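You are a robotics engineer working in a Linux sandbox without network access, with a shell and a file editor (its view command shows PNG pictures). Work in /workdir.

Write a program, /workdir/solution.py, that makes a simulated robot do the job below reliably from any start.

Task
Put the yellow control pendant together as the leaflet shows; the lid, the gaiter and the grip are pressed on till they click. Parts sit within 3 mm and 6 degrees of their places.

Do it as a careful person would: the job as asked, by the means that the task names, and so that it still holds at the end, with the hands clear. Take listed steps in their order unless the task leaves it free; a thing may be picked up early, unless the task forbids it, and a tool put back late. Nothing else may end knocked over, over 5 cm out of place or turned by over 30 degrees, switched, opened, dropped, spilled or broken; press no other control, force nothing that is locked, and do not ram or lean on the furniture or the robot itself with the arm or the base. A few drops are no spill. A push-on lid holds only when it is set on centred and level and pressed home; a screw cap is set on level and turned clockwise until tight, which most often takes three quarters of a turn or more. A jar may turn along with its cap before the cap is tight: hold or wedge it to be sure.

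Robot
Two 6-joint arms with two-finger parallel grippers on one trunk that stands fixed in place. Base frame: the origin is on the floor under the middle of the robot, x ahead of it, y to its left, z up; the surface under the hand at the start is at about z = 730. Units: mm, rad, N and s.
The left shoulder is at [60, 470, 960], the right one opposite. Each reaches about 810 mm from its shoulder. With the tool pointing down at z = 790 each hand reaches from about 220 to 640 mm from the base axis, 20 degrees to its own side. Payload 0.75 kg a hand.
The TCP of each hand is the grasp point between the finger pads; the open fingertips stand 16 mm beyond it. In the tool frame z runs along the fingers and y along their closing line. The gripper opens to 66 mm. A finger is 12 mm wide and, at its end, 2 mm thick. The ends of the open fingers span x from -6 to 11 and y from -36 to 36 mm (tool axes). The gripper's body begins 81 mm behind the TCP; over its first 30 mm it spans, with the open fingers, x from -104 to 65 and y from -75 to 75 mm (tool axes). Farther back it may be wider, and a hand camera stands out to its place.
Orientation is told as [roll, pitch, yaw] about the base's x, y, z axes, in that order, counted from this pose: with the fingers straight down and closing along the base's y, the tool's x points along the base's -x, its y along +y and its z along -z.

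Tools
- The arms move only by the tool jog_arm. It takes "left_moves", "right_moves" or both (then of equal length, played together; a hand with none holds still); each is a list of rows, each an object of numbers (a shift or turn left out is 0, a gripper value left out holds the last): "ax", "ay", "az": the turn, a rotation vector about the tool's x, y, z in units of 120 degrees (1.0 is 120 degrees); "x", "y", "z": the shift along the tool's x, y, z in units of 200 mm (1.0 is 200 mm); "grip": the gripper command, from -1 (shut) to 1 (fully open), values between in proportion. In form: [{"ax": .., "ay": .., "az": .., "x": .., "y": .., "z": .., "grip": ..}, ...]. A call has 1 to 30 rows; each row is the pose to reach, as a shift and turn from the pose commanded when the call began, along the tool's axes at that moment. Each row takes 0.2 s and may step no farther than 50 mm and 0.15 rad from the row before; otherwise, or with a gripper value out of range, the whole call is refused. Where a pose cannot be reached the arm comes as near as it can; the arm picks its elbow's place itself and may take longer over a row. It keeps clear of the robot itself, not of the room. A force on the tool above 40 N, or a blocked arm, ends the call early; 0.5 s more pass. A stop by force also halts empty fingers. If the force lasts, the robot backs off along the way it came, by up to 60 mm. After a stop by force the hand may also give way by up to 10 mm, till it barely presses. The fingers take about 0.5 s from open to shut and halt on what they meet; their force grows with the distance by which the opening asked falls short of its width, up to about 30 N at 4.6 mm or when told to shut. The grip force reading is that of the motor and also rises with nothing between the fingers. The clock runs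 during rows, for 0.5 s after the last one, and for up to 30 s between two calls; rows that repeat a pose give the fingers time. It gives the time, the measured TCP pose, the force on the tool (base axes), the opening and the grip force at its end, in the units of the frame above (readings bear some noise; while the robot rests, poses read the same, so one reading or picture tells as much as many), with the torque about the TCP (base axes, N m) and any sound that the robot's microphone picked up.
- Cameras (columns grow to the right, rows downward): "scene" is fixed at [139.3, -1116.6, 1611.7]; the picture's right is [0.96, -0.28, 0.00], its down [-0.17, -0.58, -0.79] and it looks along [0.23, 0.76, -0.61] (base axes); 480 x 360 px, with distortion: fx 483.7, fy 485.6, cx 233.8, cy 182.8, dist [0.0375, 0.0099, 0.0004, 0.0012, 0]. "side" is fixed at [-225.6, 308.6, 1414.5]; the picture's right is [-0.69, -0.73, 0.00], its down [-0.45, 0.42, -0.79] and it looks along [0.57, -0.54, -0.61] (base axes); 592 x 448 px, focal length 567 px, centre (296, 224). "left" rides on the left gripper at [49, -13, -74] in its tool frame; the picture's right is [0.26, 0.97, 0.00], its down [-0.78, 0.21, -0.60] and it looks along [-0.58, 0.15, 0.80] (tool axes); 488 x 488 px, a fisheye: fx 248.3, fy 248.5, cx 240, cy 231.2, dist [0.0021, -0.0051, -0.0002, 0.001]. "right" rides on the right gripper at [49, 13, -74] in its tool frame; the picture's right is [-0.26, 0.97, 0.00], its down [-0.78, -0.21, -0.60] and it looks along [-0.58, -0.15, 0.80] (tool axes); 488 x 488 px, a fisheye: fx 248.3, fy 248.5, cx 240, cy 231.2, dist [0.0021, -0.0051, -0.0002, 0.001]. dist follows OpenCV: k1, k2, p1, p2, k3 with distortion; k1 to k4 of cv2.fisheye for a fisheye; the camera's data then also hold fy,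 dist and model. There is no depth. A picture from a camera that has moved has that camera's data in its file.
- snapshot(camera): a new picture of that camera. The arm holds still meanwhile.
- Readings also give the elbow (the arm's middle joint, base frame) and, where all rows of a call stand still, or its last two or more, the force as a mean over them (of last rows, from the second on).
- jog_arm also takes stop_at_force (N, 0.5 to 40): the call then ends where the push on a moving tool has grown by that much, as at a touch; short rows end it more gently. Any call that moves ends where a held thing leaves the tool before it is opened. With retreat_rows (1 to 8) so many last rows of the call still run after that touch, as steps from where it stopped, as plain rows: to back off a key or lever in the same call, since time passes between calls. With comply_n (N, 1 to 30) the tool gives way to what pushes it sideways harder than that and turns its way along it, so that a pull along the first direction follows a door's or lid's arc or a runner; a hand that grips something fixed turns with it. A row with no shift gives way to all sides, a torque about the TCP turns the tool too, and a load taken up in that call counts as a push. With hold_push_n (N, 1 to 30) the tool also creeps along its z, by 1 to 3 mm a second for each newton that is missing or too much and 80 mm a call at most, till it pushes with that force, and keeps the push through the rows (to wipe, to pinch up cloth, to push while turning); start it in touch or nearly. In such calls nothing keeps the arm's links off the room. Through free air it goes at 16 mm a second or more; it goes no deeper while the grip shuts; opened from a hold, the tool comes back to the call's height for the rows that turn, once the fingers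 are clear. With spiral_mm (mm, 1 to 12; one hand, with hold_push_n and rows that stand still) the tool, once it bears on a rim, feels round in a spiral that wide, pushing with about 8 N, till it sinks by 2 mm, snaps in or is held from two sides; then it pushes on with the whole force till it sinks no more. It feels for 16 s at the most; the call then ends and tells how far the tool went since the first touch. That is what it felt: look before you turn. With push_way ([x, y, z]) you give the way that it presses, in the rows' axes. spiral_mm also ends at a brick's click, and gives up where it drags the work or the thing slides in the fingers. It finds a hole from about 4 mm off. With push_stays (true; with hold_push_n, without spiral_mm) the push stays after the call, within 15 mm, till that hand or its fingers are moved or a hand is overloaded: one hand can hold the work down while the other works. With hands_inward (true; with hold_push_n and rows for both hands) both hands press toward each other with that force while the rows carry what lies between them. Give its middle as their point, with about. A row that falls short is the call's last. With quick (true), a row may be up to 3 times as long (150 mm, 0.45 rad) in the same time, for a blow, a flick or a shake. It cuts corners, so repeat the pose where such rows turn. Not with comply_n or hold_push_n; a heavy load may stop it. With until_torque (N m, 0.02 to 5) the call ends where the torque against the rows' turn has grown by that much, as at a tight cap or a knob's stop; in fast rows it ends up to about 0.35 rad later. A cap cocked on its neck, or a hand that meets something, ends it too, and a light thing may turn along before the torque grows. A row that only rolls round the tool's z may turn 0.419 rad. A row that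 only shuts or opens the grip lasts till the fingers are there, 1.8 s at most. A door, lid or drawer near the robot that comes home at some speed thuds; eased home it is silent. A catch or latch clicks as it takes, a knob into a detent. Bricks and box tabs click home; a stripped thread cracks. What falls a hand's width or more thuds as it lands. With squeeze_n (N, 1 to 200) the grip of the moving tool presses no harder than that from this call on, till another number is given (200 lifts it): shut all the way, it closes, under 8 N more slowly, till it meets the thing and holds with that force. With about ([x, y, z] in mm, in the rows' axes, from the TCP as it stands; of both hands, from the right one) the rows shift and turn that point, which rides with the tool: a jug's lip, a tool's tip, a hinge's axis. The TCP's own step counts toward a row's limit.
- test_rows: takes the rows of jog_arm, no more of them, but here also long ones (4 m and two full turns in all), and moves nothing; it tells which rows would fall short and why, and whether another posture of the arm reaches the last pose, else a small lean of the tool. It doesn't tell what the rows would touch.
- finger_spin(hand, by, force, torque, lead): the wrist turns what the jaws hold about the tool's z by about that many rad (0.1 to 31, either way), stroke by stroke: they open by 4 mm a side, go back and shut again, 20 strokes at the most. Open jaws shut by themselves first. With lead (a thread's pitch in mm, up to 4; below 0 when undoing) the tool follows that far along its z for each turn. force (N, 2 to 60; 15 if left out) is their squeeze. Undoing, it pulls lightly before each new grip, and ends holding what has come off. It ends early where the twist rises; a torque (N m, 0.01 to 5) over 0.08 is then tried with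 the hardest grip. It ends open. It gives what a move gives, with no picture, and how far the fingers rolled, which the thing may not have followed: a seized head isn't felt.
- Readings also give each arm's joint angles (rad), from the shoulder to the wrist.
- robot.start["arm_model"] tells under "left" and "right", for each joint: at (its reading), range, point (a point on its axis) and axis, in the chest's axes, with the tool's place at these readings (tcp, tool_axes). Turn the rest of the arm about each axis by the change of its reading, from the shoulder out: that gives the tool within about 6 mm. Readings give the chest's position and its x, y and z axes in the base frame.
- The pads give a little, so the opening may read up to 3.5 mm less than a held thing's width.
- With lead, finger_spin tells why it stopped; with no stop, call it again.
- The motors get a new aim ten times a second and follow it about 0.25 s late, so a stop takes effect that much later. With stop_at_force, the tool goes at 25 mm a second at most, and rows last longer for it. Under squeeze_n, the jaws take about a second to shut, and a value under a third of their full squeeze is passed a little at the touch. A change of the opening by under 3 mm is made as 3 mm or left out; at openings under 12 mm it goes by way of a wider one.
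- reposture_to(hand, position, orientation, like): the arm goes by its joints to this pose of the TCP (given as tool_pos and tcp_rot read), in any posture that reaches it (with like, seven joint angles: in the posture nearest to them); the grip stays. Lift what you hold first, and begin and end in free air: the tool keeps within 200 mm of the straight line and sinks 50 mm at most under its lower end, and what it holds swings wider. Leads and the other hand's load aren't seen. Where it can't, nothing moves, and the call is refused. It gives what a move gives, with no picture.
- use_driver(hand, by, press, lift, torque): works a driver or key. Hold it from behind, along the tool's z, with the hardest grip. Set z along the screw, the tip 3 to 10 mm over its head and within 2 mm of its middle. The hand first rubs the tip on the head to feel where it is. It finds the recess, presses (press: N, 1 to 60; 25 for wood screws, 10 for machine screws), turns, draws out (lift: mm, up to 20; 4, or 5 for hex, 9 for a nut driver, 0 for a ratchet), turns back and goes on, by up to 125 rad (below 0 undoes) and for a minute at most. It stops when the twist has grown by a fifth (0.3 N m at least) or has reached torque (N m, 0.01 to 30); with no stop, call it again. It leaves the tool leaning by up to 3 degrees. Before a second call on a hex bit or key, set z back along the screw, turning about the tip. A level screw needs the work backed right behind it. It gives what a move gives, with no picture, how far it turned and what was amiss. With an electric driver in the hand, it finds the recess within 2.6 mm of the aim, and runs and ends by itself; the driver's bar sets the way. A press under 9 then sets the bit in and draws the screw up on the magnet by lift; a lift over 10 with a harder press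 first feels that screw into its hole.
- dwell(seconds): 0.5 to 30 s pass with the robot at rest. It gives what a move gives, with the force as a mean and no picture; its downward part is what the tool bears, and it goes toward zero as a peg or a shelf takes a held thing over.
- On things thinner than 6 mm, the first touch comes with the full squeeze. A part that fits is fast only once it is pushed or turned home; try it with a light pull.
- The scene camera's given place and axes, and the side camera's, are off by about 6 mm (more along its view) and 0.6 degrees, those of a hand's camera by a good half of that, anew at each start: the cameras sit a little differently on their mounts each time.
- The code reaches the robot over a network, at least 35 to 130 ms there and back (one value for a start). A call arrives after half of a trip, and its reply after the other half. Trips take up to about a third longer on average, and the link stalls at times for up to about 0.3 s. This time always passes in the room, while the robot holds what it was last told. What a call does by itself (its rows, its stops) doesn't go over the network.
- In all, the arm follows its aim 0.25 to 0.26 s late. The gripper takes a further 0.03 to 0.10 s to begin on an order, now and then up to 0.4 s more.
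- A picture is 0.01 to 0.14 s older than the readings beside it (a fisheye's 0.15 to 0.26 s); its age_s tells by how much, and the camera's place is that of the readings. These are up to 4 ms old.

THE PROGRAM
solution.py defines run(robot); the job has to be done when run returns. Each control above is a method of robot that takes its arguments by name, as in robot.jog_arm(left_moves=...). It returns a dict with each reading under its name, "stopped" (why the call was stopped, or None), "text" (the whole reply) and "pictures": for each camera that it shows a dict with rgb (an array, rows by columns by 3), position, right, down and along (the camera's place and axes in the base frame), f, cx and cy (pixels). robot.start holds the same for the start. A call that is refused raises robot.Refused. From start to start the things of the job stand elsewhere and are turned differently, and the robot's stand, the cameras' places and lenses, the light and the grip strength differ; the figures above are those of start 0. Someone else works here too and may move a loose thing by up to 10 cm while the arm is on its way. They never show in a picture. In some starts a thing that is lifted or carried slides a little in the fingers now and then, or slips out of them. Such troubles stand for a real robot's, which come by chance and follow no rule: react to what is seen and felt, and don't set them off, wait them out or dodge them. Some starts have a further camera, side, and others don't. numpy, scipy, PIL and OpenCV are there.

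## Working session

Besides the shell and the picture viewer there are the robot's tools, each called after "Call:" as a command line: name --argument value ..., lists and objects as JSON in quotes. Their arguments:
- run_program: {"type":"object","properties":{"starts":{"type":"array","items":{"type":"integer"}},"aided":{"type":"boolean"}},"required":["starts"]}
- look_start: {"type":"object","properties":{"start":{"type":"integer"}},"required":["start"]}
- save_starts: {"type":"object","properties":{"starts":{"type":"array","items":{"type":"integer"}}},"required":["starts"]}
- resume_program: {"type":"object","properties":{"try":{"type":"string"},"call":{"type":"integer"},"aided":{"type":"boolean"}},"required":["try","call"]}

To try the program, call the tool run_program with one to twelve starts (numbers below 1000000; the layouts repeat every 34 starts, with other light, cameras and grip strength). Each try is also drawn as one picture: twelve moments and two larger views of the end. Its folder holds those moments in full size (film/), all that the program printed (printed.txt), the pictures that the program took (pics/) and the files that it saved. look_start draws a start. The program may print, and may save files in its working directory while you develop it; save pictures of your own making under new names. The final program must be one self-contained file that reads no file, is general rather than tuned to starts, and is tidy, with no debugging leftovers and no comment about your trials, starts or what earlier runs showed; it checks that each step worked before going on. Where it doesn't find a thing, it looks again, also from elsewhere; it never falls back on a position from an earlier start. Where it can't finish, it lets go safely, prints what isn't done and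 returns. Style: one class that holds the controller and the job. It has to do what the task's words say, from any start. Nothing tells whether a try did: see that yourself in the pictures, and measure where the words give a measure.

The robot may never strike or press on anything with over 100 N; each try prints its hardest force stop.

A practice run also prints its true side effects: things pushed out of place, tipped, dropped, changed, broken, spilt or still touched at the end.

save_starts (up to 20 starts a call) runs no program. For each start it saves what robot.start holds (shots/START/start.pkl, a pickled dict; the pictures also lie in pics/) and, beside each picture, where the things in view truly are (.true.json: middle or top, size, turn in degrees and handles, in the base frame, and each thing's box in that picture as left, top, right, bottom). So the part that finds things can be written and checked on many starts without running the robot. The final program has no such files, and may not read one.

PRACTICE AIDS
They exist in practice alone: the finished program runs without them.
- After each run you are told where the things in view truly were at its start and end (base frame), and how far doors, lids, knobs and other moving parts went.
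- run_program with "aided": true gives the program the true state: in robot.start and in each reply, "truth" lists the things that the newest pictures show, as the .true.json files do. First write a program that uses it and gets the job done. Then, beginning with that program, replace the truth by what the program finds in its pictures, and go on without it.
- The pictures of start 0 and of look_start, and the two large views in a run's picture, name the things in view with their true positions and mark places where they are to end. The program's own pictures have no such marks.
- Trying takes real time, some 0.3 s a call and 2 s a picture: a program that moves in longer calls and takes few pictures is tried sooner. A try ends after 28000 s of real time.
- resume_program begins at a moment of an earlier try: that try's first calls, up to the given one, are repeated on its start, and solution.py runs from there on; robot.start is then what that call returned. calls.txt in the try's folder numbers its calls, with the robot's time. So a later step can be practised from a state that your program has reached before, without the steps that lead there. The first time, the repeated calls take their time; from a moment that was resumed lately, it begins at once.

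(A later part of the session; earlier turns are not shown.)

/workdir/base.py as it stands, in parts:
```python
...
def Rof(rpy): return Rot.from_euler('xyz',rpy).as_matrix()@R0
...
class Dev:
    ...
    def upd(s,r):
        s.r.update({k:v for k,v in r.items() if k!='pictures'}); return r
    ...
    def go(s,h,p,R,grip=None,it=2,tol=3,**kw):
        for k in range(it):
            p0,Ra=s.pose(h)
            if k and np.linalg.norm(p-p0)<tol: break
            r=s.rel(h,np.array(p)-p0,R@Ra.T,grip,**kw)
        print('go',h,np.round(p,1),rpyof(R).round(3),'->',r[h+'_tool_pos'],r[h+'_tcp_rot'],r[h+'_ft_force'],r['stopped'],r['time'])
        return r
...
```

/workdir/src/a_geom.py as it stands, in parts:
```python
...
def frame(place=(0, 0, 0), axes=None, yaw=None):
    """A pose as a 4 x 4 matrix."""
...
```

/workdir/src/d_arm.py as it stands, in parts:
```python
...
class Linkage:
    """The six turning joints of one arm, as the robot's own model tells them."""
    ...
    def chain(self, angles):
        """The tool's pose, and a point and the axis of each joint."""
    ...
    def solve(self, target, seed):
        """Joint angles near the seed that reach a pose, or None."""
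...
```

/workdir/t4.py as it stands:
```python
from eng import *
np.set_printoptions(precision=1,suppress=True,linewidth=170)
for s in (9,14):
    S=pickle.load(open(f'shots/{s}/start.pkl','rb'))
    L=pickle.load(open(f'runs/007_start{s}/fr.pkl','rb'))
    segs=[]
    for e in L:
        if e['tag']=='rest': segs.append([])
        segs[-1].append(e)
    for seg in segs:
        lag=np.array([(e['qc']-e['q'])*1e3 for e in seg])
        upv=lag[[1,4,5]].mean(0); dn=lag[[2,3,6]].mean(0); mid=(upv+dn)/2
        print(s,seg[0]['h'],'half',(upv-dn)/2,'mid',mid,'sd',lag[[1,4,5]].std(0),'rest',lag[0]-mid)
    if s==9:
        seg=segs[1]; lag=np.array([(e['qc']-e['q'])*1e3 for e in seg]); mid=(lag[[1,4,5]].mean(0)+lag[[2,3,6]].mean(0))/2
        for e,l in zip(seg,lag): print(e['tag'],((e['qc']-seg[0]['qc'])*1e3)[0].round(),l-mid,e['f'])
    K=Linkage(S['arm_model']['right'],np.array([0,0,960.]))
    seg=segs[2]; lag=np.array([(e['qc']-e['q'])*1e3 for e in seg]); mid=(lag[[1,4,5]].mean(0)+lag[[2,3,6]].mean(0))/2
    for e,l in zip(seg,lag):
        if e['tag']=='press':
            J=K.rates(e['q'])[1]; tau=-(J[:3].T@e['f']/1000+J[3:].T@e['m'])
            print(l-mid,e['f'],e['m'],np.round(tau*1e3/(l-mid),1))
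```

```bash
cd /workdir && python t4.py | cut -c1-150 | head -75; python - <<'E'
import pickle,numpy as np
for s in range(0,34,3):
    S=pickle.load(open(f'/workdir/shots/{s}/start.pkl','rb'))
    print(s,S['chest position'],S['chest axes'][0],S['arm_model']['right']['point'][0],S['arm_model']['right']['point'][1],list(S['pictures']))
print(S['arm_model']['right'])
E
```

```text
9 left half [  2.  -10.7   7.1   3.3   4.4   2.5] mid [  0.3 -16.1 -11.4  -0.2   2.2  -0.9] sd [1.3 0.9 1.4 1.4 1.8 2.1] rest [ -4.5 -10.5   8.1   0.5
9 right half [ -1.4 -12.7   7.8   4.    3.7   2.7] mid [ -1.7 -23.   -8.1   0.4  -0.3  -3.2] sd [0.9 3.1 3.7 0.2 3.  1.4] rest [ 0.9 13.  -7.4 -1.4 -2
9 right half [ 1.8 -7.   8.9  4.   1.6  1.5] mid [ 1.2 -9.5 -8.5 -0.6  1.4 -0.2] sd [3.2 1.5 0.3 2.2 1.1 3.5] rest [-5.7 -5.8  5.1  1.5 -1.  -6.8]
rest 0.0 [ 0.9 13.  -7.4 -1.4 -2.5  6. ] [-2.45, -2.63, -0.33]
big 50.0 [-2.3 -9.1  3.6  4.   6.1  1.5] [2.1, 2.1, -2.1]
big 0.0 [ 1.2 13.9 -8.5 -5.4 -1.5 -2.7] [-2.5, -2.8, -0.6]
big -50.0 [ 2.4 13.8 -9.7 -5.7 -2.7 -0.9] [-2.7, -2.0, -0.4]
big 0.0 [ -1.7 -16.6  12.6   3.7  -0.5   2. ] [3.4, 3.0, -0.7]
big 50.0 [ -0.1 -12.3   7.1   4.3   5.7   4.6] [2.3, 2.4, 0.0]
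big 0.0 [ 0.5 10.3 -5.1 -1.  -7.  -4.5] [-2.2, -2.1, -0.4]
small 0.0 [ 0.6  9.5 -3.7 -1.  -7.5 -4.4] [-2.53, -2.61, -0.28]
small -4.0 [-3.4 13.3 -7.2 -4.1  1.5 -0.8] [-1.5, -1.2, -0.6]
small -8.0 [-0.6 13.  -8.8 -7.3 -1.2  0.7] [-3.2, -2.6, -0.3]
small -12.0 [-1.9 13.6 -7.8 -4.8  1.1 -0.5] [-2.5, -1.7, 0.4]
small -16.0 [-2.  13.6 -8.9 -7.3 -0.3 -3. ] [-2.7, -1.8, -0.3]
small -20.0 [-1.7 12.7 -7.4 -6.3  3.1  4.7] [-2.2, -1.5, 0.4]
small -24.0 [ -1.2  17.3 -12.8  -8.2   5.    2.6] [-2.1, -2.1, -0.1]
small -28.0 [-3.7 13.2 -8.9 -1.1 -0.4 -1.2] [-2.2, -1.9, -0.2]
small -32.0 [-3.7 12.3 -5.4  1.1  4.  -2.2] [-1.2, -0.3, 0.6]
small -36.0 [-2.5 12.5 -6.9 -1.9 -4.9 -1.3] [-3.1, -2.3, -0.6]
small -40.0 [-3.  12.7 -6.4 -1.2 -1.5 -2.4] [-1.9, -1.9, -0.1]
small -44.0 [-1.5 12.4 -5.5 -4.6 -3.8 -5.1] [-3.5, -2.6, -0.7]
small -48.0 [-2.6 14.9 -8.2 -4.9  2.9  1.5] [-1.3, -2.1, 0.5]
small -50.0 [ -3.3  15.4 -10.3  -5.4   1.2   0.3] [-3.0, -2.9, -0.8]
small -46.0 [ 1.  10.2 -4.5 -1.6  7.5  4.6] [0.6, 0.6, 0.7]
small -42.0 [ 5.5  6.5 -1.4  1.  10.6  9.6] [1.2, 1.5, 0.1]
small -38.0 [ 5.8  2.3  2.6  2.5 -1.8 10.9] [-0.1, -1.1, -0.3]
small -34.0 [ 7.7 -1.1  5.3 -1.5 -0.   6.4] [1.6, 1.0, 0.9]
small -30.0 [ 4.4 -4.7  5.2  3.6  2.6  2.7] [2.6, 0.9, 0.3]
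small -26.0 [ 7.6 -8.4  6.3 -0.2  1.   8.3] [2.6, 1.6, -0.3]
small -22.0 [  4.4 -12.6   8.2   2.6   1.5   7.5] [3.0, 2.9, -0.8]
small -18.0 [  5.1 -11.4   5.7   3.7   3.8  11.2] [3.4, 2.5, 0.5]
small -14.0 [  4.  -11.3   5.1   6.9   4.4   1.3] [2.9, 2.2, -0.7]
small -10.0 [ 6.1 -8.9  1.6 -0.9  4.9  5. ] [3.5, 2.6, 0.1]
small -6.0 [  7.2 -12.4   5.   -2.    3.9   5.7] [2.3, 2.4, -0.4]
small -2.0 [  7.9 -11.1   4.7  -1.    2.6   7.4] [3.4, 2.0, -0.6]
wait -2.0 [ 7.5 -9.6  2.8 -1.   3.   7. ] [2.58, 2.3, -0.49]
back 0.0 [  6.5 -12.1   5.3   0.9   5.    5.9] [2.5, 2.0, -1.4]
[3.3 2.8 2.1 0.8 1.8 2.7] [0.57, 0.27, 0.45] [0.05, 0.03, 0.01] [ 27.2 120.9 160.8 -11.7  73.9   3.9]
[ 2.9  0.5  3.5  0.9 -4.3  2.2] [-0.69, -0.68, 0.79] [-0.03, 0.03, -0.01] [  5.3 374.9 -55.3  -3.2  55.2  -4.5]
[ 2.2  0.8  4.4  0.9 -5.5  1.5] [-0.66, -0.92, 1.03] [0.0, 0.03, 0.01] [ 41.8 345.8 -39.2  25.5  44.9   6.7]
[ 1.9  1.2  6.5  1.7 -4.4  0.8] [-0.15, 0.52, 0.82] [-0.04, 0.07, 0.02] [-136.9  323.9   33.6  -51.9    6.7   25.8]
[ 1.7  3.8  7.2  1.7 -7.8  0.6] [-0.49, -0.46, 4.95] [-0.04, 0.04, 0.01] [ -8.4 605.2 125.9   3.   26.2  15.8]
[  1.9  15.    7.8   1.7 -19.7   2.7] [-4.04, -4.81, 13.54] [-0.09, 0.15, 0.02] [163.6 356.6 108.8  51.8  74.    7.4]
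[  1.3  27.3   6.8   3.4 -29.4   1.2] [-7.13, -7.79, 21.31] [-0.15, 0.16, 0.04] [216.8 305.4 167.9  38.9  80.8  32.4]
[  1.5  39.2   6.5   3.4 -41.1   1.4] [-10.02, -10.23, 28.93] [-0.24, 0.39, 0.05] [103.6 285.3 212.8   5.1  82.2  37.7]
[  4.6  54.    4.    6.8 -51.8   2.5] [-11.96, -13.21, 34.79] [-0.02, 0.05, 0.02] [135.  256.3 495.7  32.2  70.9   7.6]
14 left half [  0.5 -10.9   6.2   5.9   3.9   3. ] mid [ -0.1 -23.1  -7.4   1.9   5.2  -0.8] sd [1.  1.5 3.6 0.5 2.1 2.2] rest [-3.8 -6.8  7.2 -2.7 -7
14 right half [  0.4 -14.2   9.2   0.9   2.7   4.8] mid [ -1.3 -21.5  -8.7  -0.2  -0.9  -0.9] sd [2.1 2.6 4.2 1.2 3.4 3.4] rest [  2.8  15.1 -10.9   0
14 right half [ 3.3 -7.1  8.5  2.   2.3  4.4] mid [  6.5 -12.1  -9.4   2.8   3.2   6.4] sd [3.7 1.1 1.5 3.6 2.3 4.9] rest [-13.4  -6.2  10.2  -0.2  -5
[-3.   2.5  9.4 -2.5 -5.  -1. ] [0.77, 0.16, 0.83] [-0.03, -0.03, 0.03] [-47.3 220.3  50.  -43.6 -29.2 -30.8]
[-3.6  4.7  7.4 -2.5 -5.2 -1.5] [0.75, 0.35, 1.17] [-0.03, 0.01, 0.01] [-21.7 153.   75.8 -19.9 -25.6  -6.3]
[-3.5  6.5  6.  -1.1 -4.1 -2.2] [0.36, 0.23, 0.76] [-0.01, 0.02, 0.05] [  9.6  68.3  53.5 -24.6 -15.  -23. ]
[-4.4  3.6  7.6 -0.7 -5.5 -3.3] [0.16, -0.19, 0.9] [-0.05, 0.03, 0.02] [ -24.4  113.6   23.6 -107.6    9.8   -6. ]
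[-3.2  6.4  5.8 -2.5 -5.4 -1.2] [0.0, -1.56, 5.97] [-0.02, 0.1, 0.03] [-191.1  433.1  184.   -76.    54.6  -26.1]
[ -3.1  17.8   6.5  -2.6 -17.4  -1. ] [-3.51, -3.42, 13.72] [-0.1, 0.25, 0.09] [-75.5 325.8 223.1 -37.1  72.6 -88.1]
[ -3.3  29.8   5.3  -1.1 -26.6  -4. ] [-6.5, -5.88, 21.42] [-0.17, 0.41, 0.07] [-103.6  294.9  344.6  -73.6   83.2  -17.7]
[ -3.2  41.6   5.1  -1.1 -38.2  -3.9] [-11.23, -9.34, 27.47] [-0.21, 0.47, 0.1] [-86.9 256.4 228.8 -74.7  90.8 -25.9]
[  1.7  53.5   4.9  -1.1 -54.9  -1.1] [-14.64, -12.18, 34.23] [-0.04, 0.04, -0.01] [ 327.8  255.3  346.8 -172.4   72.     9.7]
0 [-0.1, 0.2, 960.2] [1.0, 0.0, 0.0] [60.0, -470.0, -48.0] [60.0, -470.0, 0.0] ['scene', 'right', 'left', 'side']
3 [0.1, 0.0, 960.0] [1.0, 0.0, 0.0] [60.0, -470.0, -48.0] [60.0, -470.0, 0.0] ['scene', 'right', 'left', 'side']
6 [-0.0, 0.1, 960.1] [1.0, 0.0, 0.0] [60.0, -470.0, -48.1] [60.0, -470.0, 0.0] ['scene', 'right', 'left', 'side']
9 [0.1, -0.1, 960.0] [1.0, -0.0002, 0.0] [60.0, -470.0, -48.0] [60.0, -470.0, 0.0] ['scene', 'right', 'left', 'side']
12 [-0.1, -0.0, 960.0] [1.0, -0.0002, 0.0] [60.0, -470.0, -48.0] [60.0, -470.0, 0.0] ['scene', 'right', 'left', 'side']
15 [-0.1, 0.2, 960.2] [1.0, -0.0002, 0.0] [60.0, -470.0, -48.0] [60.0, -470.0, 0.0] ['scene', 'right', 'left', 'side']
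18 [0.1, 0.1, 960.2] [1.0, 0.0, 0.0] [60.0, -470.0, -48.1] [60.0, -470.0, 0.0] ['scene', 'right', 'left', 'side']
21 [-0.1, 0.1, 960.0] [1.0, -0.0002, 0.0] [60.0, -470.0, -48.0] [60.0, -470.0, 0.0] ['scene', 'right', 'left', 'side']
24 [-0.0, -0.0, 959.8] [1.0, -0.0002, 0.0] [60.0, -470.0, -48.1] [60.0, -470.0, 0.0] ['scene', 'right', 'left', 'side']
27 [0.2, 0.0, 960.2] [1.0, 0.0, 0.0] [60.0, -470.0, -48.0] [60.0, -470.0, 0.0] ['scene', 'right', 'left', 'side']
30 [-0.0, -0.0, 960.0] [1.0, -0.0002, 0.0] [60.0, -470.0, -48.0] [60.0, -470.0, 0.0] ['scene', 'right', 'left', 'side']
33 [-0.1, -0.0, 959.9] [1.0, 0.0, 0.0] [60.0, -470.0, -48.0] [60.0, -470.0, 0.0] ['scene', 'right', 'left', 'side']
{'at': [0.39479, -0.21991, 0.0, 1.90223, 0.00262, 1.4762, 0.39095], 'range': [[-3.05433, 3.05433], [-1.81514, 1.22173], [0.0, 0.0], [0.03491, 3.10669], [-3.05433, 3.05433], [-1.8326, 2.19911], [-3.05433, 3.05433]], 'point': [[60.0, -470.0, -48.0], [60.0, -470.0, 0.0], [60.0, -470.0, 0.0], [53.3, -472.8, 305.8], [236.7, -396.4, 283.5], [328.5, -358.1, 272.4], [326.7, -358.6, 167.6]], 'axis': [[0.0, 0.0, 1.0], [-0.3847, 0.9231, 0.0], [0.0, 0.0, 0.0], [-0.3847, 0.9231, 0.0], [0.9173, 0.3823, -0.1113], [-0.3844, 0.9232, 0.0025], [-0.0167, -0.0042, -0.9999]], 'slides': [False, False, False, False, False, False, False], 'tcp': [325.2, -359.0, 72.7], 'tool_axes': [[-0.9999, -0.0028, 0.0159], [-0.0029, 1.0, -0.0041], [-0.0159, -0.0042, -0.9999]]}
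```

```bash
cd /workdir && cat > solution.py <<'E'
import sys; sys.path.insert(0,'/workdir')
from eng import *
from base import Dev,Rof
np.set_printoptions(precision=1,suppress=True,linewidth=170)
def run(robot):
    d=Dev(robot); h='right'
    def tool(r): return frame(r[h+'_tool_pos'],Rof(r[h+'_tcp_rot']))
    K=Linkage(robot.start['arm_model'][h],np.array([0,0,960.]))
    d.go(h,[400,-150,880],Rof([0,0,0]))
    def q(r): return K.solve(tool(r),np.array(r[h+'_joint angles'])[JOINTS])
    for key,val,n in(('x',0,4),('az',.003/2.0944,14),('ay',.003/2.0944,14),('ay',-.003/2.0944,14),('y',.5/200,22),('y',-.5/200,22)):
        print(key,val); r0=dict(d.r); q0=q(r0)
        for i in range(n):
            r=d.upd(robot.jog_arm(right_moves=[{key:val}]))
            print(i+1,gap(tool(r0),tool(r))*[1,1,1,1e3,1e3,1e3],(q(r)-q0)*1e3,(np.array(r[h+'_joint angles'])-r0[h+'_joint angles'])[JOINTS]*1e3)
    print(r['text'])
E
```

```text
(no output)
```

Call:
run_program --starts '[9]'

```text
start 9: the program ran to its end; ended at 77 s after 92 calls; force stops 0; side effects: none; picture: runs/008_start9/film.png
truly, at the start (base frame, mm): pendant case middle [420.0, -120.0, 754.0], turned -93.0 degrees; slot grommet middle [305.0, -92.0, 739.0], turned 56.0 degrees; damper ring middle [305.0, -226.0, 736.0], turned -5.0 degrees; slot grommet middle [420.0, -288.0, 739.0], turned 146.0 degrees; damper ring middle [532.0, -399.0, 736.0], turned -166.0 degrees; joystick board middle [400.0, 126.0, 779.0], turned -76.0 degrees; rubber keypad middle [412.0, -349.0, 744.0], turned -92.0 degrees; lid gasket middle [508.0, 139.0, 744.0], turned -88.0 degrees; clamp collar middle [256.0, -299.0, 734.0], turned 2.0 degrees; pendant lid middle [269.0, 81.0, 738.0],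 turned -102.0 degrees; stick gaiter middle [506.0, -297.0, 747.0], turned -117.0 degrees; stick grip middle [279.0, -152.0, 743.0], turned 17.0 degrees; wooden board rest middle [470.0, 138.0, 736.0], turned -88.0 degrees; pendant leaflet middle [672.0, -84.0, 863.0], turned -89.0 degrees
truly, at the end (base frame, mm): pendant case middle [420.0, -120.0, 754.0], turned -93.0 degrees; slot grommet middle [305.0, -92.0, 739.0], turned 56.0 degrees; damper ring middle [305.0, -226.0, 736.0], turned -5.0 degrees; slot grommet middle [420.0, -288.0, 739.0], turned 146.0 degrees; damper ring middle [532.0, -399.0, 736.0], turned -166.0 degrees; joystick board middle [400.0, 126.0, 779.0], turned -76.0 degrees; rubber keypad middle [412.0, -349.0, 744.0], turned -92.0 degrees; lid gasket middle [508.0, 139.0, 744.0], turned -88.0 degrees; clamp collar middle [256.0, -299.0, 734.0], turned 2.0 degrees; pendant lid middle [269.0, 81.0, 738.0], turned -102.0 degrees; stick gaiter middle [506.0, -297.0, 747.0], turned -117.0 degrees; stick grip middle [279.0, -152.0, 743.0], turned 17.0 degrees; pendant leaflet middle [672.0, -84.0, 863.0], turned -89.0 degrees; wooden board rest middle [470.0, 138.0, 736.0], turned -88.0 degrees
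 -2.  -3.  -0. ] [ 0.7  1.2 -2.4 -0.8 -2.3  1. ] [ 0.  1.  0.  0. -3.  0.]
6 [-0.7  0.9  0.2 -2.  -3.  -0. ] [ 0.7  1.6 -2.  -0.8 -3.1  1. ] [ 0.  1.  0.  0. -5.  0.]
7 [-0.6  0.7  0.3 -2.  -3.  -0. ] [ 0.5  1.1 -0.7 -0.8 -3.9  0.8] [ 0.  1.  1.  0. -5.  0.]
8 [ 0.1 -0.   1.2  0.  -2.  -0. ] [ 0.8  0.5  3.5 -1.6 -5.4  1.3] [ 0.  1.  3.  0. -5.  0.]
9 [ 0.2 -0.1  1.3  0.  -2.  -0. ] [ 0.7  0.1  4.4 -1.6 -6.   1.3] [ 0.  1.  3.  0. -5.  0.]
10 [ 0.2 -0.2  1.3  0.  -2.  -0. ] [ 0.6 -0.1  4.8 -1.6 -6.1  1.2] [ 0.  1.  5.  0. -5.  0.]
11 [ 0.3 -0.3  1.4  0.  -2.  -0. ] [ 0.6 -0.4  5.7 -1.6 -6.7  1.2] [ 0.  1.  5.  0. -5.  0.]
12 [ 0.5 -0.4  2.3  2.  -0.   1. ] [ 0.7  1.9  5.  -1.5 -5.5  2.2] [ 0.  1.  7.  0. -7.  0.]
13 [ 0.6 -0.5  2.4  2.  -0.   1. ] [ 0.7  1.6  5.9 -1.5 -6.1  2.2] [ 0.  0.  8.  0. -7.  0.]
14 [ 1.2 -1.2  2.9  2.  -0.   1. ] [ 0.7 -0.4 11.2 -1.5 -9.3  2.2] [ 0.  0. 10.  0. -9. -1.]
15 [ 1.1 -1.8  3.9  4.  -0.   1. ] [  0.3   0.5  13.2  -3.  -10.8   2.4] [ -1.   0.  14.   0. -12.  -1.]
16 [ 1.6 -2.5  4.7  4.   2.   1. ] [ -0.6  -0.2  17.3  -1.4 -12.9   0.9] [ -1.   0.  17.   0. -12.  -1.]
17 [ 1.3 -3.   4.7  4.   2.   1. ] [ -1.8  -0.6  18.   -1.4 -13.1  -0.3] [ -1.   0.  17.   0. -12.  -3.]
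18 [ 1.3 -3.4  5.2  5.   4.   0. ] [ -2.8   0.5  17.9  -0.6 -12.   -2.6] [ -3.   0.  19.   0. -12.  -3.]
19 [ 1.2 -4.3  5.8  5.   4.   0. ] [ -4.1  -0.6  22.   -0.6 -15.   -4. ] [ -3.   0.  22.  -2. -14.  -5.]
20 [ 1.  -4.8  6.   5.   4.   0. ] [ -5.2  -1.   23.4  -0.6 -16.   -5.1] [ -5.   0.  22.  -2. -16.  -5.]
21 [ 0.9 -5.   6.   7.   4.   0. ] [ -5.1  -0.3  22.2  -2.1 -14.1  -4.3] [ -5.   0.  24.  -2. -16.  -7.]
22 [ 1.8 -6.2  7.7  9.   5.   1. ] [ -5.2  -1.5  30.4  -2.8 -19.   -3.2] [ -7.  -2.  29.  -2. -19.  -7.]
time: 77.0
left_tool_pos: [351.2, 36.3, 1018.2]
left_tcp_rot: [0.021, 0.012, -0.004]
left_ft_force: [-0.2, -0.2, 0.3]
left_moment: [0.02, 0.01, 0.04]
left_grip_width: 66.0
left_grasp_force: 0.1
left_joint angles: [0.979, 0.672, 0.0, 0.696, 0.0, 1.798, 0.976]
left_elbow: [190.0, 276.0, 1158.0]
right_tool_pos: [400.5, -146.5, 873.1]
right_tcp_rot: [-0.002, 0.005, -0.044]
right_ft_force: [2.4, 2.8, 0.4]
right_moment: [-0.02, 0.0, -0.01]
right_grip_width: 66.0
right_grasp_force: 0.1
right_joint angles: [0.757, 0.501, 0.0, 1.485, 0.003, 1.159, 0.799]
right_elbow: [203.1, -335.1, 1194.0]
right joints allow a turn about the tool's z of: [2.269, -3.84]
chest position: [0.1, -0.1, 960.0]
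chest axes: [[1.0, 0.0, 0.0], [0.0, 1.0, 0.0], [0.0, 0.0, 1.0]]
```

```bash
cd /workdir && cat runs/008_start9/printed.txt | head -60; head -5 runs/008_start9/calls.txt | cut -c1-400;  sed -n 12,14p runs/008_start9/calls.txt | cut -c1-400
```

```text
go right [ 400 -150  880] [0. 0. 0.] -> [400.6, -150.5, 878.3] [-0.003, -0.002, -0.002] [-1.2, -1.4, -0.1] None 4.0
x 0
1 [-0.1  0.1 -0.   0.   0.   0. ] [ 0.   0.4 -0.7  0.   0.3  0. ] [0. 0. 0. 0. 0. 0.]
2 [-0.2  0.2 -0.1  0.   0.   0. ] [ 0.   0.7 -1.6  0.   0.9  0. ] [0. 0. 0. 0. 0. 0.]
3 [-0.2  0.3 -0.1  0.   0.   0. ] [ 0.2  1.  -2.   0.   1.   0.2] [0. 0. 0. 0. 0. 0.]
4 [-0.3  0.3 -0.2 -1.  -0.   0. ] [-0.3  0.6 -1.8  0.8  0.5 -0.6] [ 0.  0. -1.  0.  0.  0.]
az 0.0014323911382734913
1 [-0.3  0.9  0.1 -4.  -2.   1. ] [ 0.3  0.1  0.2  1.7 -4.5  0.6] [ 0.  0.  0.  3. -5.  0.]
2 [-0.3  0.9 -0.  -4.  -2.   1. ] [ 0.3 -0.   0.   1.7 -4.2  0.6] [ 0.  0.  0.  3. -5.  0.]
3 [-0.4  1.  -0.  -4.  -2.   1. ] [ 0.3  0.4 -0.7  1.7 -3.9  0.6] [ 0.  0.  0.  3. -5.  0.]
4 [-0.1  1.2 -0.7 -4.   0.   5. ] [ 0.5  0.1 -2.8  3.2 -0.1  4.2] [ 0.  0. -2.  5. -1.  4.]
5 [-0.5  1.8 -0.6 -7.  -1.   7. ] [ 0.2  0.7 -3.4  4.8 -2.9  5.3] [ 0.  0. -2.  5. -5.  4.]
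6 [-0.5  1.8 -0.5 -7.  -1.   7. ] [ 0.2  0.9 -3.3  4.8 -3.1  5.3] [ 0.  0. -2.  5. -5.  4.]
7 [-0.5  1.8 -0.5 -7.  -1.   7. ] [ 0.2  0.9 -3.3  4.8 -3.1  5.3] [ 0.  0. -2.  5. -5.  6.]
8 [-0.1  1.  -0.6 -4.  -0.  15. ] [ 0.2 -0.2 -1.9  3.1 -0.7 13.9] [ 0.  2. -2.  3. -1. 14.]
9 [-0.3  1.1 -0.7 -4.  -1.  15. ] [ 0.3 -0.1 -2.4  2.4 -1.  14.4] [ 0.  2. -2.  3. -1. 14.]
10 [-0.8  2.2 -0.6 -8.9 -3.1 21. ] [ 0.4  0.5 -3.   4.7 -5.9 19.5] [ 0.  2. -2.  5. -7. 18.]
11 [-0.1  1.4 -0.7 -4.  -0.  23. ] [ 0.8  0.6 -3.5  3.1  0.2 22.6] [ 0.  2. -2.  5. -1. 21.]
12 [-0.5  1.1 -0.7 -3.9 -1.  27. ] [ 0.1  0.4 -3.2  2.3 -0.7 26.1] [ 0.  2. -2.  1. -1. 27.]
13 [-1.3  2.3 -0.7 -8.9 -5.1 31. ] [ 0.5  0.8 -3.9  3.1 -6.8 30.2] [ 0.  2. -2.  3. -7. 30.]
14 [-0.8  2.  -0.7 -6.9 -3.1 35. ] [ 0.7  0.8 -3.9  3.1 -3.9 34.5] [ 0.  2. -2.  5. -5. 34.]
ay 0.0014323911382734913
1 [0. 0. 0. 0. 0. 0.] [0. 0. 0. 0. 0. 0.] [0. 0. 0. 0. 0. 0.]
2 [0. 0. 0. 0. 0. 0.] [0. 0. 0. 0. 0. 0.] [0. 0. 0. 0. 0. 0.]
3 [ 1.9 -0.1  0.1 -0.  10.   3. ] [-0.3  0.2  0.1  7.8  6.8 -0.3] [-2.  0.  0.  7.  7.  0.]
4 [ 2.8 -1.2 -0.2  5.  16.   5. ] [-1.   0.2 -1.1  8.6 15.6  0.7] [-2.  0. -2.  7. 14.  0.]
5 [ 2.6 -1.2 -0.2  5.  16.   5. ] [-1.3  0.7 -1.9  8.6 15.9  0.4] [-2.  0. -2.  7. 14.  0.]
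6 [ 3.4 -0.6 -0.8  2.  22.   3.1] [-1.9  0.7 -3.9 15.4 20.2 -4.8] [-2.  0. -3. 14. 19. -4.]
7 [ 3.2 -0.6 -0.8  2.  22.   3.1] [-2.2  1.1 -4.7 15.4 20.5 -5.1] [-2.  0. -5. 14. 19. -4.]
8 [ 3.1 -0.5 -0.9  2.  22.   3.1] [-2.2  1.4 -5.6 15.4 21.1 -5.1] [-2.  0. -5. 14. 19. -4.]
9 [ 3.  -0.5 -1.  -2.  26.   1.2] [ -4.7   1.6  -6.1  21.5  21.5 -11.9] [ -6.   2.  -9.  21.  23. -11.]
10 [ 3.1 -0.8 -1.3 -0.  31.   3.2] [ -6.    3.4 -10.2  23.8  28.8 -12. ] [ -7.   4. -12.  22.  30. -11.]
11 [ 2.7 -0.5 -0.7 -0.  31.   3.2] [ -6.1   5.7 -12.   23.8  28.2 -12.1] [ -7.   5. -14.  22.  30. -11.]
12 [ 2.6 -0.5 -0.8 -0.  31.   3.2] [ -6.2   5.8 -12.6  23.8  28.7 -12.2] [ -7.   5. -14.  22.  30. -11.]
13 [ 3.  -0.2 -1.2 -0.  36.   1.2] [ -6.7   7.3 -16.4  27.5  34.7 -16. ] [ -7.   7. -17.  26.  37. -16.]
14 [ 2.7 -0.4 -1.3 -2.  38.   1.2] [ -8.6   7.5 -17.   30.5  35.2 -19. ] [ -9.   7. -19.  29.  37. -18.]
ay -0.0014323911382734913
1 [-0.1  0.1 -0.   0.   0.   0. ] [ 0.   0.4 -0.8 -0.   0.3  0. ] [0. 0. 0. 0. 0. 0.]
2 [-0.2  0.1 -0.1  0.   0.   0. ] [-0.1  0.5 -1.3 -0.   0.7 -0.1] [0. 0. 0. 0. 0. 0.]
3 [-1.3  0.8 -0.2 -2.  -5.  -0. ] [ 0.1  1.1 -2.7 -2.2 -3.4  0.9] [ 0.  0.  0. -1. -5.  0.]
4 [-1.5  0.8 -0.2 -2.  -5.  -0. ] [-0.2  1.6 -3.5 -2.2 -3.1  0.7] [ 0.  2. -2. -3. -5.  0.]
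5 [-1.5  0.8 -0.1 -2.  -5.  -0. ] [-0.2  1.7 -3.3 -2.2 -3.3  0.7] [ 0.  2. -2. -3. -5.  0.]
6 [ -2.9  -0.6  -0.3   4.  -14.   -1.1] [  0.1   0.4  -1.7 -13.7  -5.9   4.2] [  0.   2.  -2. -14.  -7.   2.]
7 [ -3.   -0.6  -0.3   4.  -14.   -1.1] [ -0.    0.6  -2.1 -13.7  -5.7   4. ] [  0.   2.  -2. -14.  -7.   2.]
8 [ -4.2   0.2  -0.1   1.9 -19.    5.9] [  0.2   2.   -3.7 -15.9 -10.5  12.1] [  0.   2.  -2. -15. -12.  11.]
9 [ -4.2   0.2  -0.1   1.9 -19.    5.9] [  0.2   2.   -3.7 -15.9 -10.5  12.1] [  0.   2.  -2. -15. -14.  11.]
10 [ -4.8   0.6   1.   -0.1 -26.    4.8] [  1.5   1.8   0.9 -19.7 -21.3  13.7] [  2.   2.   2. -19. -23.  14.]
11 [ -4.7   0.5   1.1  -0.1 -26.    4.8] [  1.5   1.5   1.8 -19.7 -21.9  13.7] [  2.   2.   3. -19. -23.  14.]
12 [ -5.1   0.2   1.9  -0.1 -30.    5.8] [  1.8   0.8   5.8 -22.7 -28.1  16.1] [  2.   2.   7. -22. -30.  14.]
13 [ -5.    0.2   2.   -0.1 -30.    5.8] [  1.9   0.7   6.3 -22.7 -28.5  16.3] [  2.   2.   7. -22. -30.  14.]
14 [ -5.4   0.4   2.1  -0.1 -33.    5.8] [  2.6   0.9   6.4 -25.1 -30.9  17.8] [  2.   2.   7. -26. -32.  18.]
y 0.0025
1 [ 0.1 -0.1 -0.   2.   0.  -0. ] [ 0.6  0.4 -0.8 -1.5  1.7  1.2] [0. 0. 2. 0. 0. 0.]
2 [ 0.2 -0.1  0.1  2.   0.  -0. ] [ 0.7  0.3 -0.2 -1.5  1.3  1.3] [0. 0. 2. 0. 0. 0.]
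3 [ 0.9  0.4  0.1  2.   0.  -0. ] [ 2.5 -0.2  0.7 -1.5  0.9  3.1] [ 1. -2.  2.  0.  0.  1.]
4 [ 1.1  0.5  0.1  2.   0.  -0. ] [ 3.  -0.4  1.1 -1.5  0.8  3.6] [ 3. -2.  2.  0.  0.  1.]
5 [ 1.1  0.6  0.1  2.   0.  -0. ] [ 3.1 -0.2  0.7 -1.5  0.9  3.7] [ 3. -2.  2.  0.  0.  1.]
6 [2.  1.2 0.2 2.  2.  0. ] [ 4.8  0.5 -0.1  0.   2.4  4.8] [ 5. -2.  2.  0.  0.  5.]
7 [2.  1.2 0.2 2.  2.  0. ] [ 4.8  0.5 -0.1  0.   2.4  4.8] [ 5. -2.  2.  0.  2.  5.]
8 [2.  1.3 0.1 2.  2.  0. ] [ 4.9  0.5 -0.6  0.   2.8  4.9] [ 5. -2.  2.  0.  2.  5.]
1 2.8 s jog_arm
2 4.0 s jog_arm
3 4.8 s jog_arm
4 5.6 s jog_arm
5 6.4 s jog_arm
12 12.2 s jog_arm
13 13.0 s jog_arm
14 13.8 s jog_arm
```

```bash
cd /workdir && cat > solution.py <<'E'
import sys; sys.path.insert(0,'/workdir')
from eng import *
from base import Dev,Rof
np.set_printoptions(precision=1,suppress=True,linewidth=170)
def run(robot):
    d=Dev(robot); h='right'
    def tool(r): return frame(r[h+'_tool_pos'],Rof(r[h+'_tcp_rot']))
    K=Linkage(robot.start['arm_model'][h],np.array([0,0,960.]))
    d.go(h,[400,-150,880],Rof([0,0,0]))
    def q(r): return K.solve(tool(r),np.array(r[h+'_joint angles'])[JOINTS])
    def row(x=0,y=0,z=0,ax=0,ay=0,az=0): return dict(x=x/200,y=y/200,z=z/200,ax=ax/2094.395,ay=ay/2094.395,az=az/2094.395)
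    def test(name,calls):
        print(name); r0=dict(d.r); q0=q(r0)
        for i,c in enumerate(calls):
            r=d.upd(robot.jog_arm(right_moves=c))
            print(i+1,gap(tool(r0),tool(r))*[1,1,1,1e3,1e3,1e3],(q(r)-q0)*1e3)
    test('az20',[[row(az=20)]*2]*10)
    test('az-20',[[row(az=-20)]*2]*10)
    test('updown',[[row(z=-30),row(z=-30),row(z=-15),row(),row()]]*6)
    test('z.2',[[row(z=.2)]*2]*16)
    test('updown rot',[[row(z=-30,ay=50,az=40),row(z=-30,ay=50,az=40),row(z=-15,ay=25,az=20),row(),row()]]*8)
    test('side',[[row(y=-15,x=-15),row(y=-15,x=-15),row(y=-7,x=-7),row(),row()]]*3+[[row(x=.15,y=.15)]*2]*14)
    test('wait',[[row()]*20]*4)
E
```

```text
(no output)
```

Call:
run_program --starts '[9]'

```text
start 9: the program ran to its end; ended at 100 s after 73 calls; force stops 0; side effects: none; picture: runs/009_start9/film.png
truly, at the start (base frame, mm): pendant case middle [420.0, -120.0, 754.0], turned -93.0 degrees; slot grommet middle [305.0, -92.0, 739.0], turned 56.0 degrees; damper ring middle [305.0, -226.0, 736.0], turned -5.0 degrees; slot grommet middle [420.0, -288.0, 739.0], turned 146.0 degrees; damper ring middle [532.0, -399.0, 736.0], turned -166.0 degrees; joystick board middle [400.0, 126.0, 779.0], turned -76.0 degrees; rubber keypad middle [412.0, -349.0, 744.0], turned -92.0 degrees; lid gasket middle [508.0, 139.0, 744.0], turned -88.0 degrees; clamp collar middle [256.0, -299.0, 734.0], turned 2.0 degrees; pendant lid middle [269.0, 81.0, 738.0], turned -102.0 degrees; stick gaiter middle [506.0, -297.0, 747.0], turned -117.0 degrees; stick grip middle [279.0, -152.0, 743.0], turned 17.0 degrees; wooden board rest middle [470.0, 138.0, 736.0], turned -88.0 degrees; pendant leaflet middle [672.0, -84.0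, 863.0], turned -89.0 degrees
truly, at the end (base frame, mm): pendant case middle [420.0, -120.0, 754.0], turned -93.0 degrees; slot grommet middle [305.0, -92.0, 739.0], turned 56.0 degrees; damper ring middle [305.0, -226.0, 736.0], turned -5.0 degrees; slot grommet middle [420.0, -288.0, 739.0], turned 146.0 degrees; damper ring middle [532.0, -399.0, 736.0], turned -166.0 degrees; joystick board middle [400.0, 126.0, 779.0], turned -76.0 degrees; rubber keypad middle [412.0, -349.0, 744.0], turned -92.0 degrees; lid gasket middle [508.0, 139.0, 744.0], turned -88.0 degrees; clamp collar middle [256.0, -299.0, 734.0], turned 2.0 degrees; pendant lid middle [269.0, 81.0, 738.0], turned -102.0 degrees; stick gaiter middle [506.0, -297.0, 747.0], turned -117.0 degrees; stick grip middle [279.0, -152.0, 743.0], turned 17.0 degrees; pendant leaflet middle [672.0, -84.0, 863.0], turned -89.0 degrees; wooden board rest middle [470.0, 138.0, 736.0], turned -88.0 degrees
3.6 -0.7]
9 [ 0.5 -0.6  2.7  2.   3.   0. ] [-0.5  3.3  4.1  0.7 -3.9 -0.7]
10 [ 0.6 -0.6  2.9  2.   3.   0. ] [-0.3  3.4  4.8  0.7 -4.6 -0.5]
11 [ 0.7 -0.7  3.   4.   4.   0. ] [-0.   4.4  3.4 -0.1 -2.1  0.1]
12 [ 0.5 -0.5  3.2  2.   4.   0. ] [-0.6  4.6  3.7  1.4 -4.  -1.1]
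13 [ 1.1 -0.7  3.6  2.   4.   0. ] [-0.   3.4  7.3  1.4 -6.4 -0.5]
14 [ 1.1 -0.6  3.8  2.   4.   0. ] [ 0.1  3.9  7.2  1.4 -6.8 -0.4]
15 [ 1.2 -0.7  4.   2.   4.   0. ] [ 0.1  3.7  8.2  1.4 -7.6 -0.4]
16 [ 0.9 -0.6  3.7  2.   4.   0. ] [-0.2  4.2  6.3  1.4 -6.2 -0.7]
updown rot
1 [-1.4  0.1  0.5 -5.  -2.   5. ] [-2.8  1.   0.1  2.4 -6.   1.2]
2 [-1.9 -0.9  0.7 -5.  -0.   4. ] [-5.7  1.2  0.5  4.  -5.2 -3.3]
3 [-2.   0.5 -1.1 -6.  -2.   5. ] [-3.4  0.7 -5.1  3.2 -1.2  0.3]
4 [-2.5  0.6 -0.3 -6.  -2.   5. ] [-4.   3.1 -6.4  3.2 -2.4 -0.2]
5 [-1.7 -0.9  1.9 -3.   1.   2. ] [-5.1  3.7  0.7  3.1 -5.7 -4.3]
6 [-1.   0.   2.5 -2.  -3.   2. ] [ -1.2   3.4   3.3  -0.7 -10.2   1.1]
7 [-1.4 -0.3  0.8 -2.  -1.   4. ] [-2.8  2.3 -1.   0.8 -3.4  0.9]
8 [-1.9  0.3 -0.6 -3.   1.   3. ] [-3.5  3.4 -7.9  3.1  3.2 -1.8]
side
1 [ 0.7  0.5  2.6  2.   2.  -8. ] [ 1.8  4.7  1.4 -0.  -3.3 -6.2]
2 [  1.    0.3   2.9   1.9   2.  -10. ] [ 1.9  4.   3.7 -0.  -4.9 -8. ]
3 [ 1.1 -0.2  3.4  3.   4.  -8. ] [ 1.   4.7  4.3  0.7 -4.  -7.2]
4 [ 1.2 -0.3  3.5  3.   4.  -8. ] [ 1.   4.4  5.2  0.7 -4.6 -7.2]
5 [ 1.4 -0.4  3.7  3.   4.  -8. ] [ 1.2  4.   6.6  0.7 -5.6 -7.1]
6 [ 1.5 -0.4  3.8  3.   4.  -8. ] [ 1.3  3.9  7.1  0.7 -6.1 -6.9]
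7 [ 1.6 -0.5  3.9  5.   6.  -8. ] [ 1.3  5.3  5.   0.6 -2.6 -6.9]
8 [ 1.8 -0.7  3.8  5.   6.  -6. ] [ 1.3  4.3  6.4  0.6 -2.9 -4.9]
9 [ 1.9 -0.7  3.9  5.   6.  -6. ] [ 1.5  4.2  6.9  0.6 -3.3 -4.8]
10 [ 1.9 -0.7  4.   5.   6.  -6. ] [ 1.5  4.4  7.   0.6 -3.6 -4.8]
11 [ 2.  -0.7  4.1  5.   6.  -6. ] [ 1.6  4.3  7.6  0.6 -4.  -4.6]
12 [ 2.1 -0.7  4.2  5.   6.  -6. ] [ 1.7  4.2  8.1  0.6 -4.5 -4.5]
13 [ 2.2 -0.7  4.3  5.   6.  -6. ] [ 1.9  4.1  8.6  0.6 -4.9 -4.3]
14 [ 2.3 -0.7  4.3  5.   6.  -6. ] [ 2.   3.9  9.   0.6 -5.1 -4.2]
15 [ 2.2 -0.5  4.2  5.   6.  -6. ] [ 2.2  4.4  7.7  0.6 -4.3 -4. ]
16 [ 2.3 -0.5  4.3  7.   6.  -6. ] [ 3.   5.1  6.8 -1.  -2.8 -2.6]
17 [ 2.9 -0.4  4.6  7.   6.  -6. ] [ 4.1  4.6  8.8 -1.  -4.2 -1.4]
wait
1 [ 0.2  0.1  0.1 -0.   1.  -0. ] [ 0.2  0.3 -0.2  0.8  0.6 -0.1]
2 [ 0.5  0.2  0.3 -0.   1.  -0. ] [ 0.7  0.2  0.8  0.8 -0.3  0.4]
3 [ 0.6  0.4  0.3 -0.   1.  -0. ] [ 1.2  0.4  0.5  0.8 -0.1  0.9]
4 [ 0.8  0.5  0.4 -0.   1.  -0. ] [ 1.7  0.3  1.   0.8 -0.5  1.3]
```

```bash
cd /workdir && cat runs/009_start9/printed.txt | head -56
```

```text
go right [ 400 -150  880] [0. 0. 0.] -> [400.6, -151.7, 879.2] [-0.007, 0.002, 0.0] [-2.2, -2.6, 0.0] None 4.0
az20
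1 [-1.2  0.8 -0.4 -3.  -5.9 25. ] [ 0.3 -0.  -1.4 -2.1 -4.9 26.2]
2 [-0.4  0.1 -0.4 -0.  -1.7 42. ] [ 0.1 -0.2 -1.1 -1.2  0.  42.5]
3 [-0.6  1.5 -0.5 -7.  -3.8 56. ] [ 0.5 -0.9 -0.4  2.5 -6.4 55.5]
4 [-0.9  1.4 -0.5 -5.  -4.6 84. ] [ 0.8  0.1 -2.   0.2 -4.9 84.7]
5 [ -0.3   0.8  -0.8  -2.1  -1.4 102. ] [  0.6  -0.2  -2.5   0.6   0.2 102.4]
6 [ -0.7   2.   -0.6  -7.   -3.6 117. ] [  1.1   0.3  -2.8   2.5  -5.2 117.2]
7 [ -0.9   1.5  -0.7  -2.9  -5.2 140. ] [  1.8   0.8  -3.9  -2.   -2.6 142.6]
8 [ -0.7   2.6  -0.6  -7.   -3.4 161. ] [  2.1   1.7  -5.    2.4  -4.2 162.1]
9 [ -0.8   2.3  -0.6  -4.8  -5.2 180. ] [  2.7   1.5  -4.8  -0.6  -3.9 182.9]
10 [ -0.7   1.7  -0.7  -3.9  -4.  201. ] [  1.8   0.8  -3.9  -0.4  -2.5 202.9]
az-20
1 [-0.8  0.6  0.  -1.  -4.  -8. ] [ 0.4  0.9 -1.6 -2.9 -2.5 -6.4]
2 [ -0.5   0.1   0.   -0.1  -2.1 -26. ] [ -0.    0.3  -0.6  -1.8  -1.1 -25.3]
3 [ -0.4   0.9  -0.1  -3.2  -2.1 -49. ] [  0.3   0.6  -1.3   0.2  -3.  -48.8]
4 [  0.5  -0.3  -0.1   1.9   2.7 -70. ] [  0.1   0.1  -0.5   1.1   3.6 -70.3]
5 [  0.1   1.5  -0.1  -5.3  -1.  -93. ] [  1.    0.5  -1.3   2.6  -4.  -93. ]
6 [  -0.6    1.6   -0.2   -5.5   -4.1 -108. ] [   0.8    0.5   -1.6    0.2   -5.7 -107.3]
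7 [  -0.     0.8   -0.1   -3.5   -1.2 -131. ] [   0.4   -0.1   -0.2    1.3   -3.1 -131.1]
8 [   0.4    0.2   -0.1   -0.4    0.5 -154. ] [   0.7   -0.1   -0.2    0.6    0.4 -153.6]
9 [  -0.4    0.7   -0.1   -1.7   -2.4 -171. ] [   0.6    0.5   -1.3   -0.9   -2.  -170.1]
10 [  -0.1    0.3   -0.1    0.3   -1.7 -192. ] [   0.8    0.5   -1.2   -1.7   -0.  -190.5]
updown
1 [-2.2  2.2 -4.8 -8.  -7.  -0. ] [ -0.2  -3.2 -11.9   1.    4.5  -0.7]
2 [-2.1  2.2 -5.1 -8.  -8.  -0. ] [  0.2  -4.2 -11.2   0.3   4.1   0.1]
3 [-2.2  2.4 -4.8 -8.  -8.  -2. ] [  0.4  -3.2 -11.9   0.3   3.8  -1.8]
4 [-2.1  2.4 -4.3 -8.  -8.  -2. ] [  0.5  -2.8 -10.8   0.3   2.3  -1.6]
5 [-1.9  2.3 -4.  -8.  -8.  -2. ] [ 0.7 -3.1 -9.2  0.3  1.  -1.5]
6 [-1.9  2.3 -4.4 -8.  -8.  -2. ] [ 0.7 -3.6 -9.8  0.3  2.1 -1.5]
z.2
1 [ 0.1 -0.1  0.2 -0.   1.   0. ] [-0.3  0.3  0.3  0.8  0.2 -0.6]
2 [ 0.3 -0.2  0.5 -0.   1.   0. ] [-0.2 -0.   1.8  0.8 -1.1 -0.4]
3 [ 0.5 -0.6  1.3  2.   3.   0. ] [-0.5  1.5  2.2  0.7 -0.1 -0.7]
4 [ 0.1 -0.2  1.6 -0.   1.   0. ] [-0.5  1.9  2.6  0.7 -3.7 -0.7]
5 [ 0.2 -0.3  1.8 -0.   1.   0. ] [-0.5  1.7  3.6  0.7 -4.6 -0.7]
6 [ 0.3 -0.4  2.2  2.   1.   0. ] [ 0.1  2.6  3.5 -0.8 -4.   0.5]
7 [ 0.4 -0.5  2.4  2.   3.   0. ] [-0.5  3.4  2.9  0.7 -2.8 -0.7]
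8 [ 0.5 -0.6  2.6  2.   3.   0. ] [-0.5  3.2  4.   0.7 -3.6 -0.7]
9 [ 0.5 -0.6  2.7  2.   3.   0. ] [-0.5  3.3  4.1  0.7 -3.9 -0.7]
10 [ 0.6 -0.6  2.9  2.   3.   0. ] [-0.3  3.4  4.8  0.7 -4.6 -0.5]
11 [ 0.7 -0.7  3.   4.   4.   0. ] [-0.   4.4  3.4 -0.1 -2.1  0.1]
12 [ 0.5 -0.5  3.2  2.   4.   0. ] [-0.6  4.6  3.7  1.4 -4.  -1.1]
13 [ 1.1 -0.7  3.6  2.   4.   0. ] [-0.   3.4  7.3  1.4 -6.4 -0.5]
14 [ 1.1 -0.6  3.8  2.   4.   0. ] [ 0.1  3.9  7.2  1.4 -6.8 -0.4]
15 [ 1.2 -0.7  4.   2.   4.   0. ] [ 0.1  3.7  8.2  1.4 -7.6 -0.4]
16 [ 0.9 -0.6  3.7  2.   4.   0. ] [-0.2  4.2  6.3  1.4 -6.2 -0.7]
updown rot
1 [-1.4  0.1  0.5 -5.  -2.   5. ] [-2.8  1.   0.1  2.4 -6.   1.2]
2 [-1.9 -0.9  0.7 -5.  -0.   4. ] [-5.7  1.2  0.5  4.  -5.2 -3.3]
3 [-2.   0.5 -1.1 -6.  -2.   5. ] [-3.4  0.7 -5.1  3.2 -1.2  0.3]
4 [-2.5  0.6 -0.3 -6.  -2.   5. ] [-4.   3.1 -6.4  3.2 -2.4 -0.2]
5 [-1.7 -0.9  1.9 -3.   1.   2. ] [-5.1  3.7  0.7  3.1 -5.7 -4.3]
6 [-1.   0.   2.5 -2.  -3.   2. ] [ -1.2   3.4   3.3  -0.7 -10.2   1.1]
7 [-1.4 -0.3  0.8 -2.  -1.   4. ] [-2.8  2.3 -1.   0.8 -3.4  0.9]
8 [-1.9  0.3 -0.6 -3.   1.   3. ] [-3.5  3.4 -7.9  3.1  3.2 -1.8]
```

```bash
cd /workdir
cat > t5.py <<'E'
from eng import *
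np.set_printoptions(precision=4,suppress=True,linewidth=170)
for s,h in((0,'right'),(5,'left')):
    S=pickle.load(open(f'shots/{s}/start.pkl','rb'))
    K=Linkage(S['arm_model'][h],np.array([0,0,960.]))
    T,P,A=K.chain(np.zeros(6)); print(T,'\n',np.c_[P,A],K.limits.T)
E
python t5.py
```

```text
[[   1.       -0.0007   -0.0008  119.515 ]
 [   0.0007    1.        0.     -470.0048]
 [   0.0008   -0.        1.     1759.7776]
 [   0.        0.        0.        1.    ]] 
 [[  60.     -470.      912.        0.        0.        1.    ]
 [  60.     -470.      960.        0.        1.        0.    ]
 [ 119.5311 -470.0214 1260.0304    0.        1.        0.    ]
 [ 119.5564 -469.9753 1460.045    -0.        0.        1.    ]
 [ 119.5691 -469.9522 1560.0523    0.        1.        0.    ]
 [ 119.5266 -470.022  1664.7653   -0.        0.        1.    ]] [[-3.0543 -1.8151  0.0349 -3.0543 -1.8326 -3.0543]
 [ 3.0543  1.2217  3.1067  3.0543  2.1991  3.0543]]
[[   1.        0.0008   -0.0008  119.4462]
 [  -0.0008    1.        0.      470.0337]
 [   0.0008   -0.        1.     1759.8043]
 [   0.        0.        0.        1.    ]] 
 [[  60.      470.      912.        0.        0.       -1.    ]
 [  60.      470.      960.        0.0001    1.        0.    ]
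 [ 119.4818  469.9898 1259.9966    0.0001    1.       -0.    ]
 [ 119.4853  469.9946 1460.0319    0.       -0.       -1.    ]
 [ 119.5368  469.997  1560.0448    0.        1.       -0.    ]
 [ 119.4916  470.0382 1664.7758    0.       -0.0001   -1.    ]] [[-3.0543 -1.8151  0.0349 -3.0543 -1.8326 -3.0543]
 [ 3.0543  1.2217  3.1067  3.0543  2.1991  3.0543]]
```

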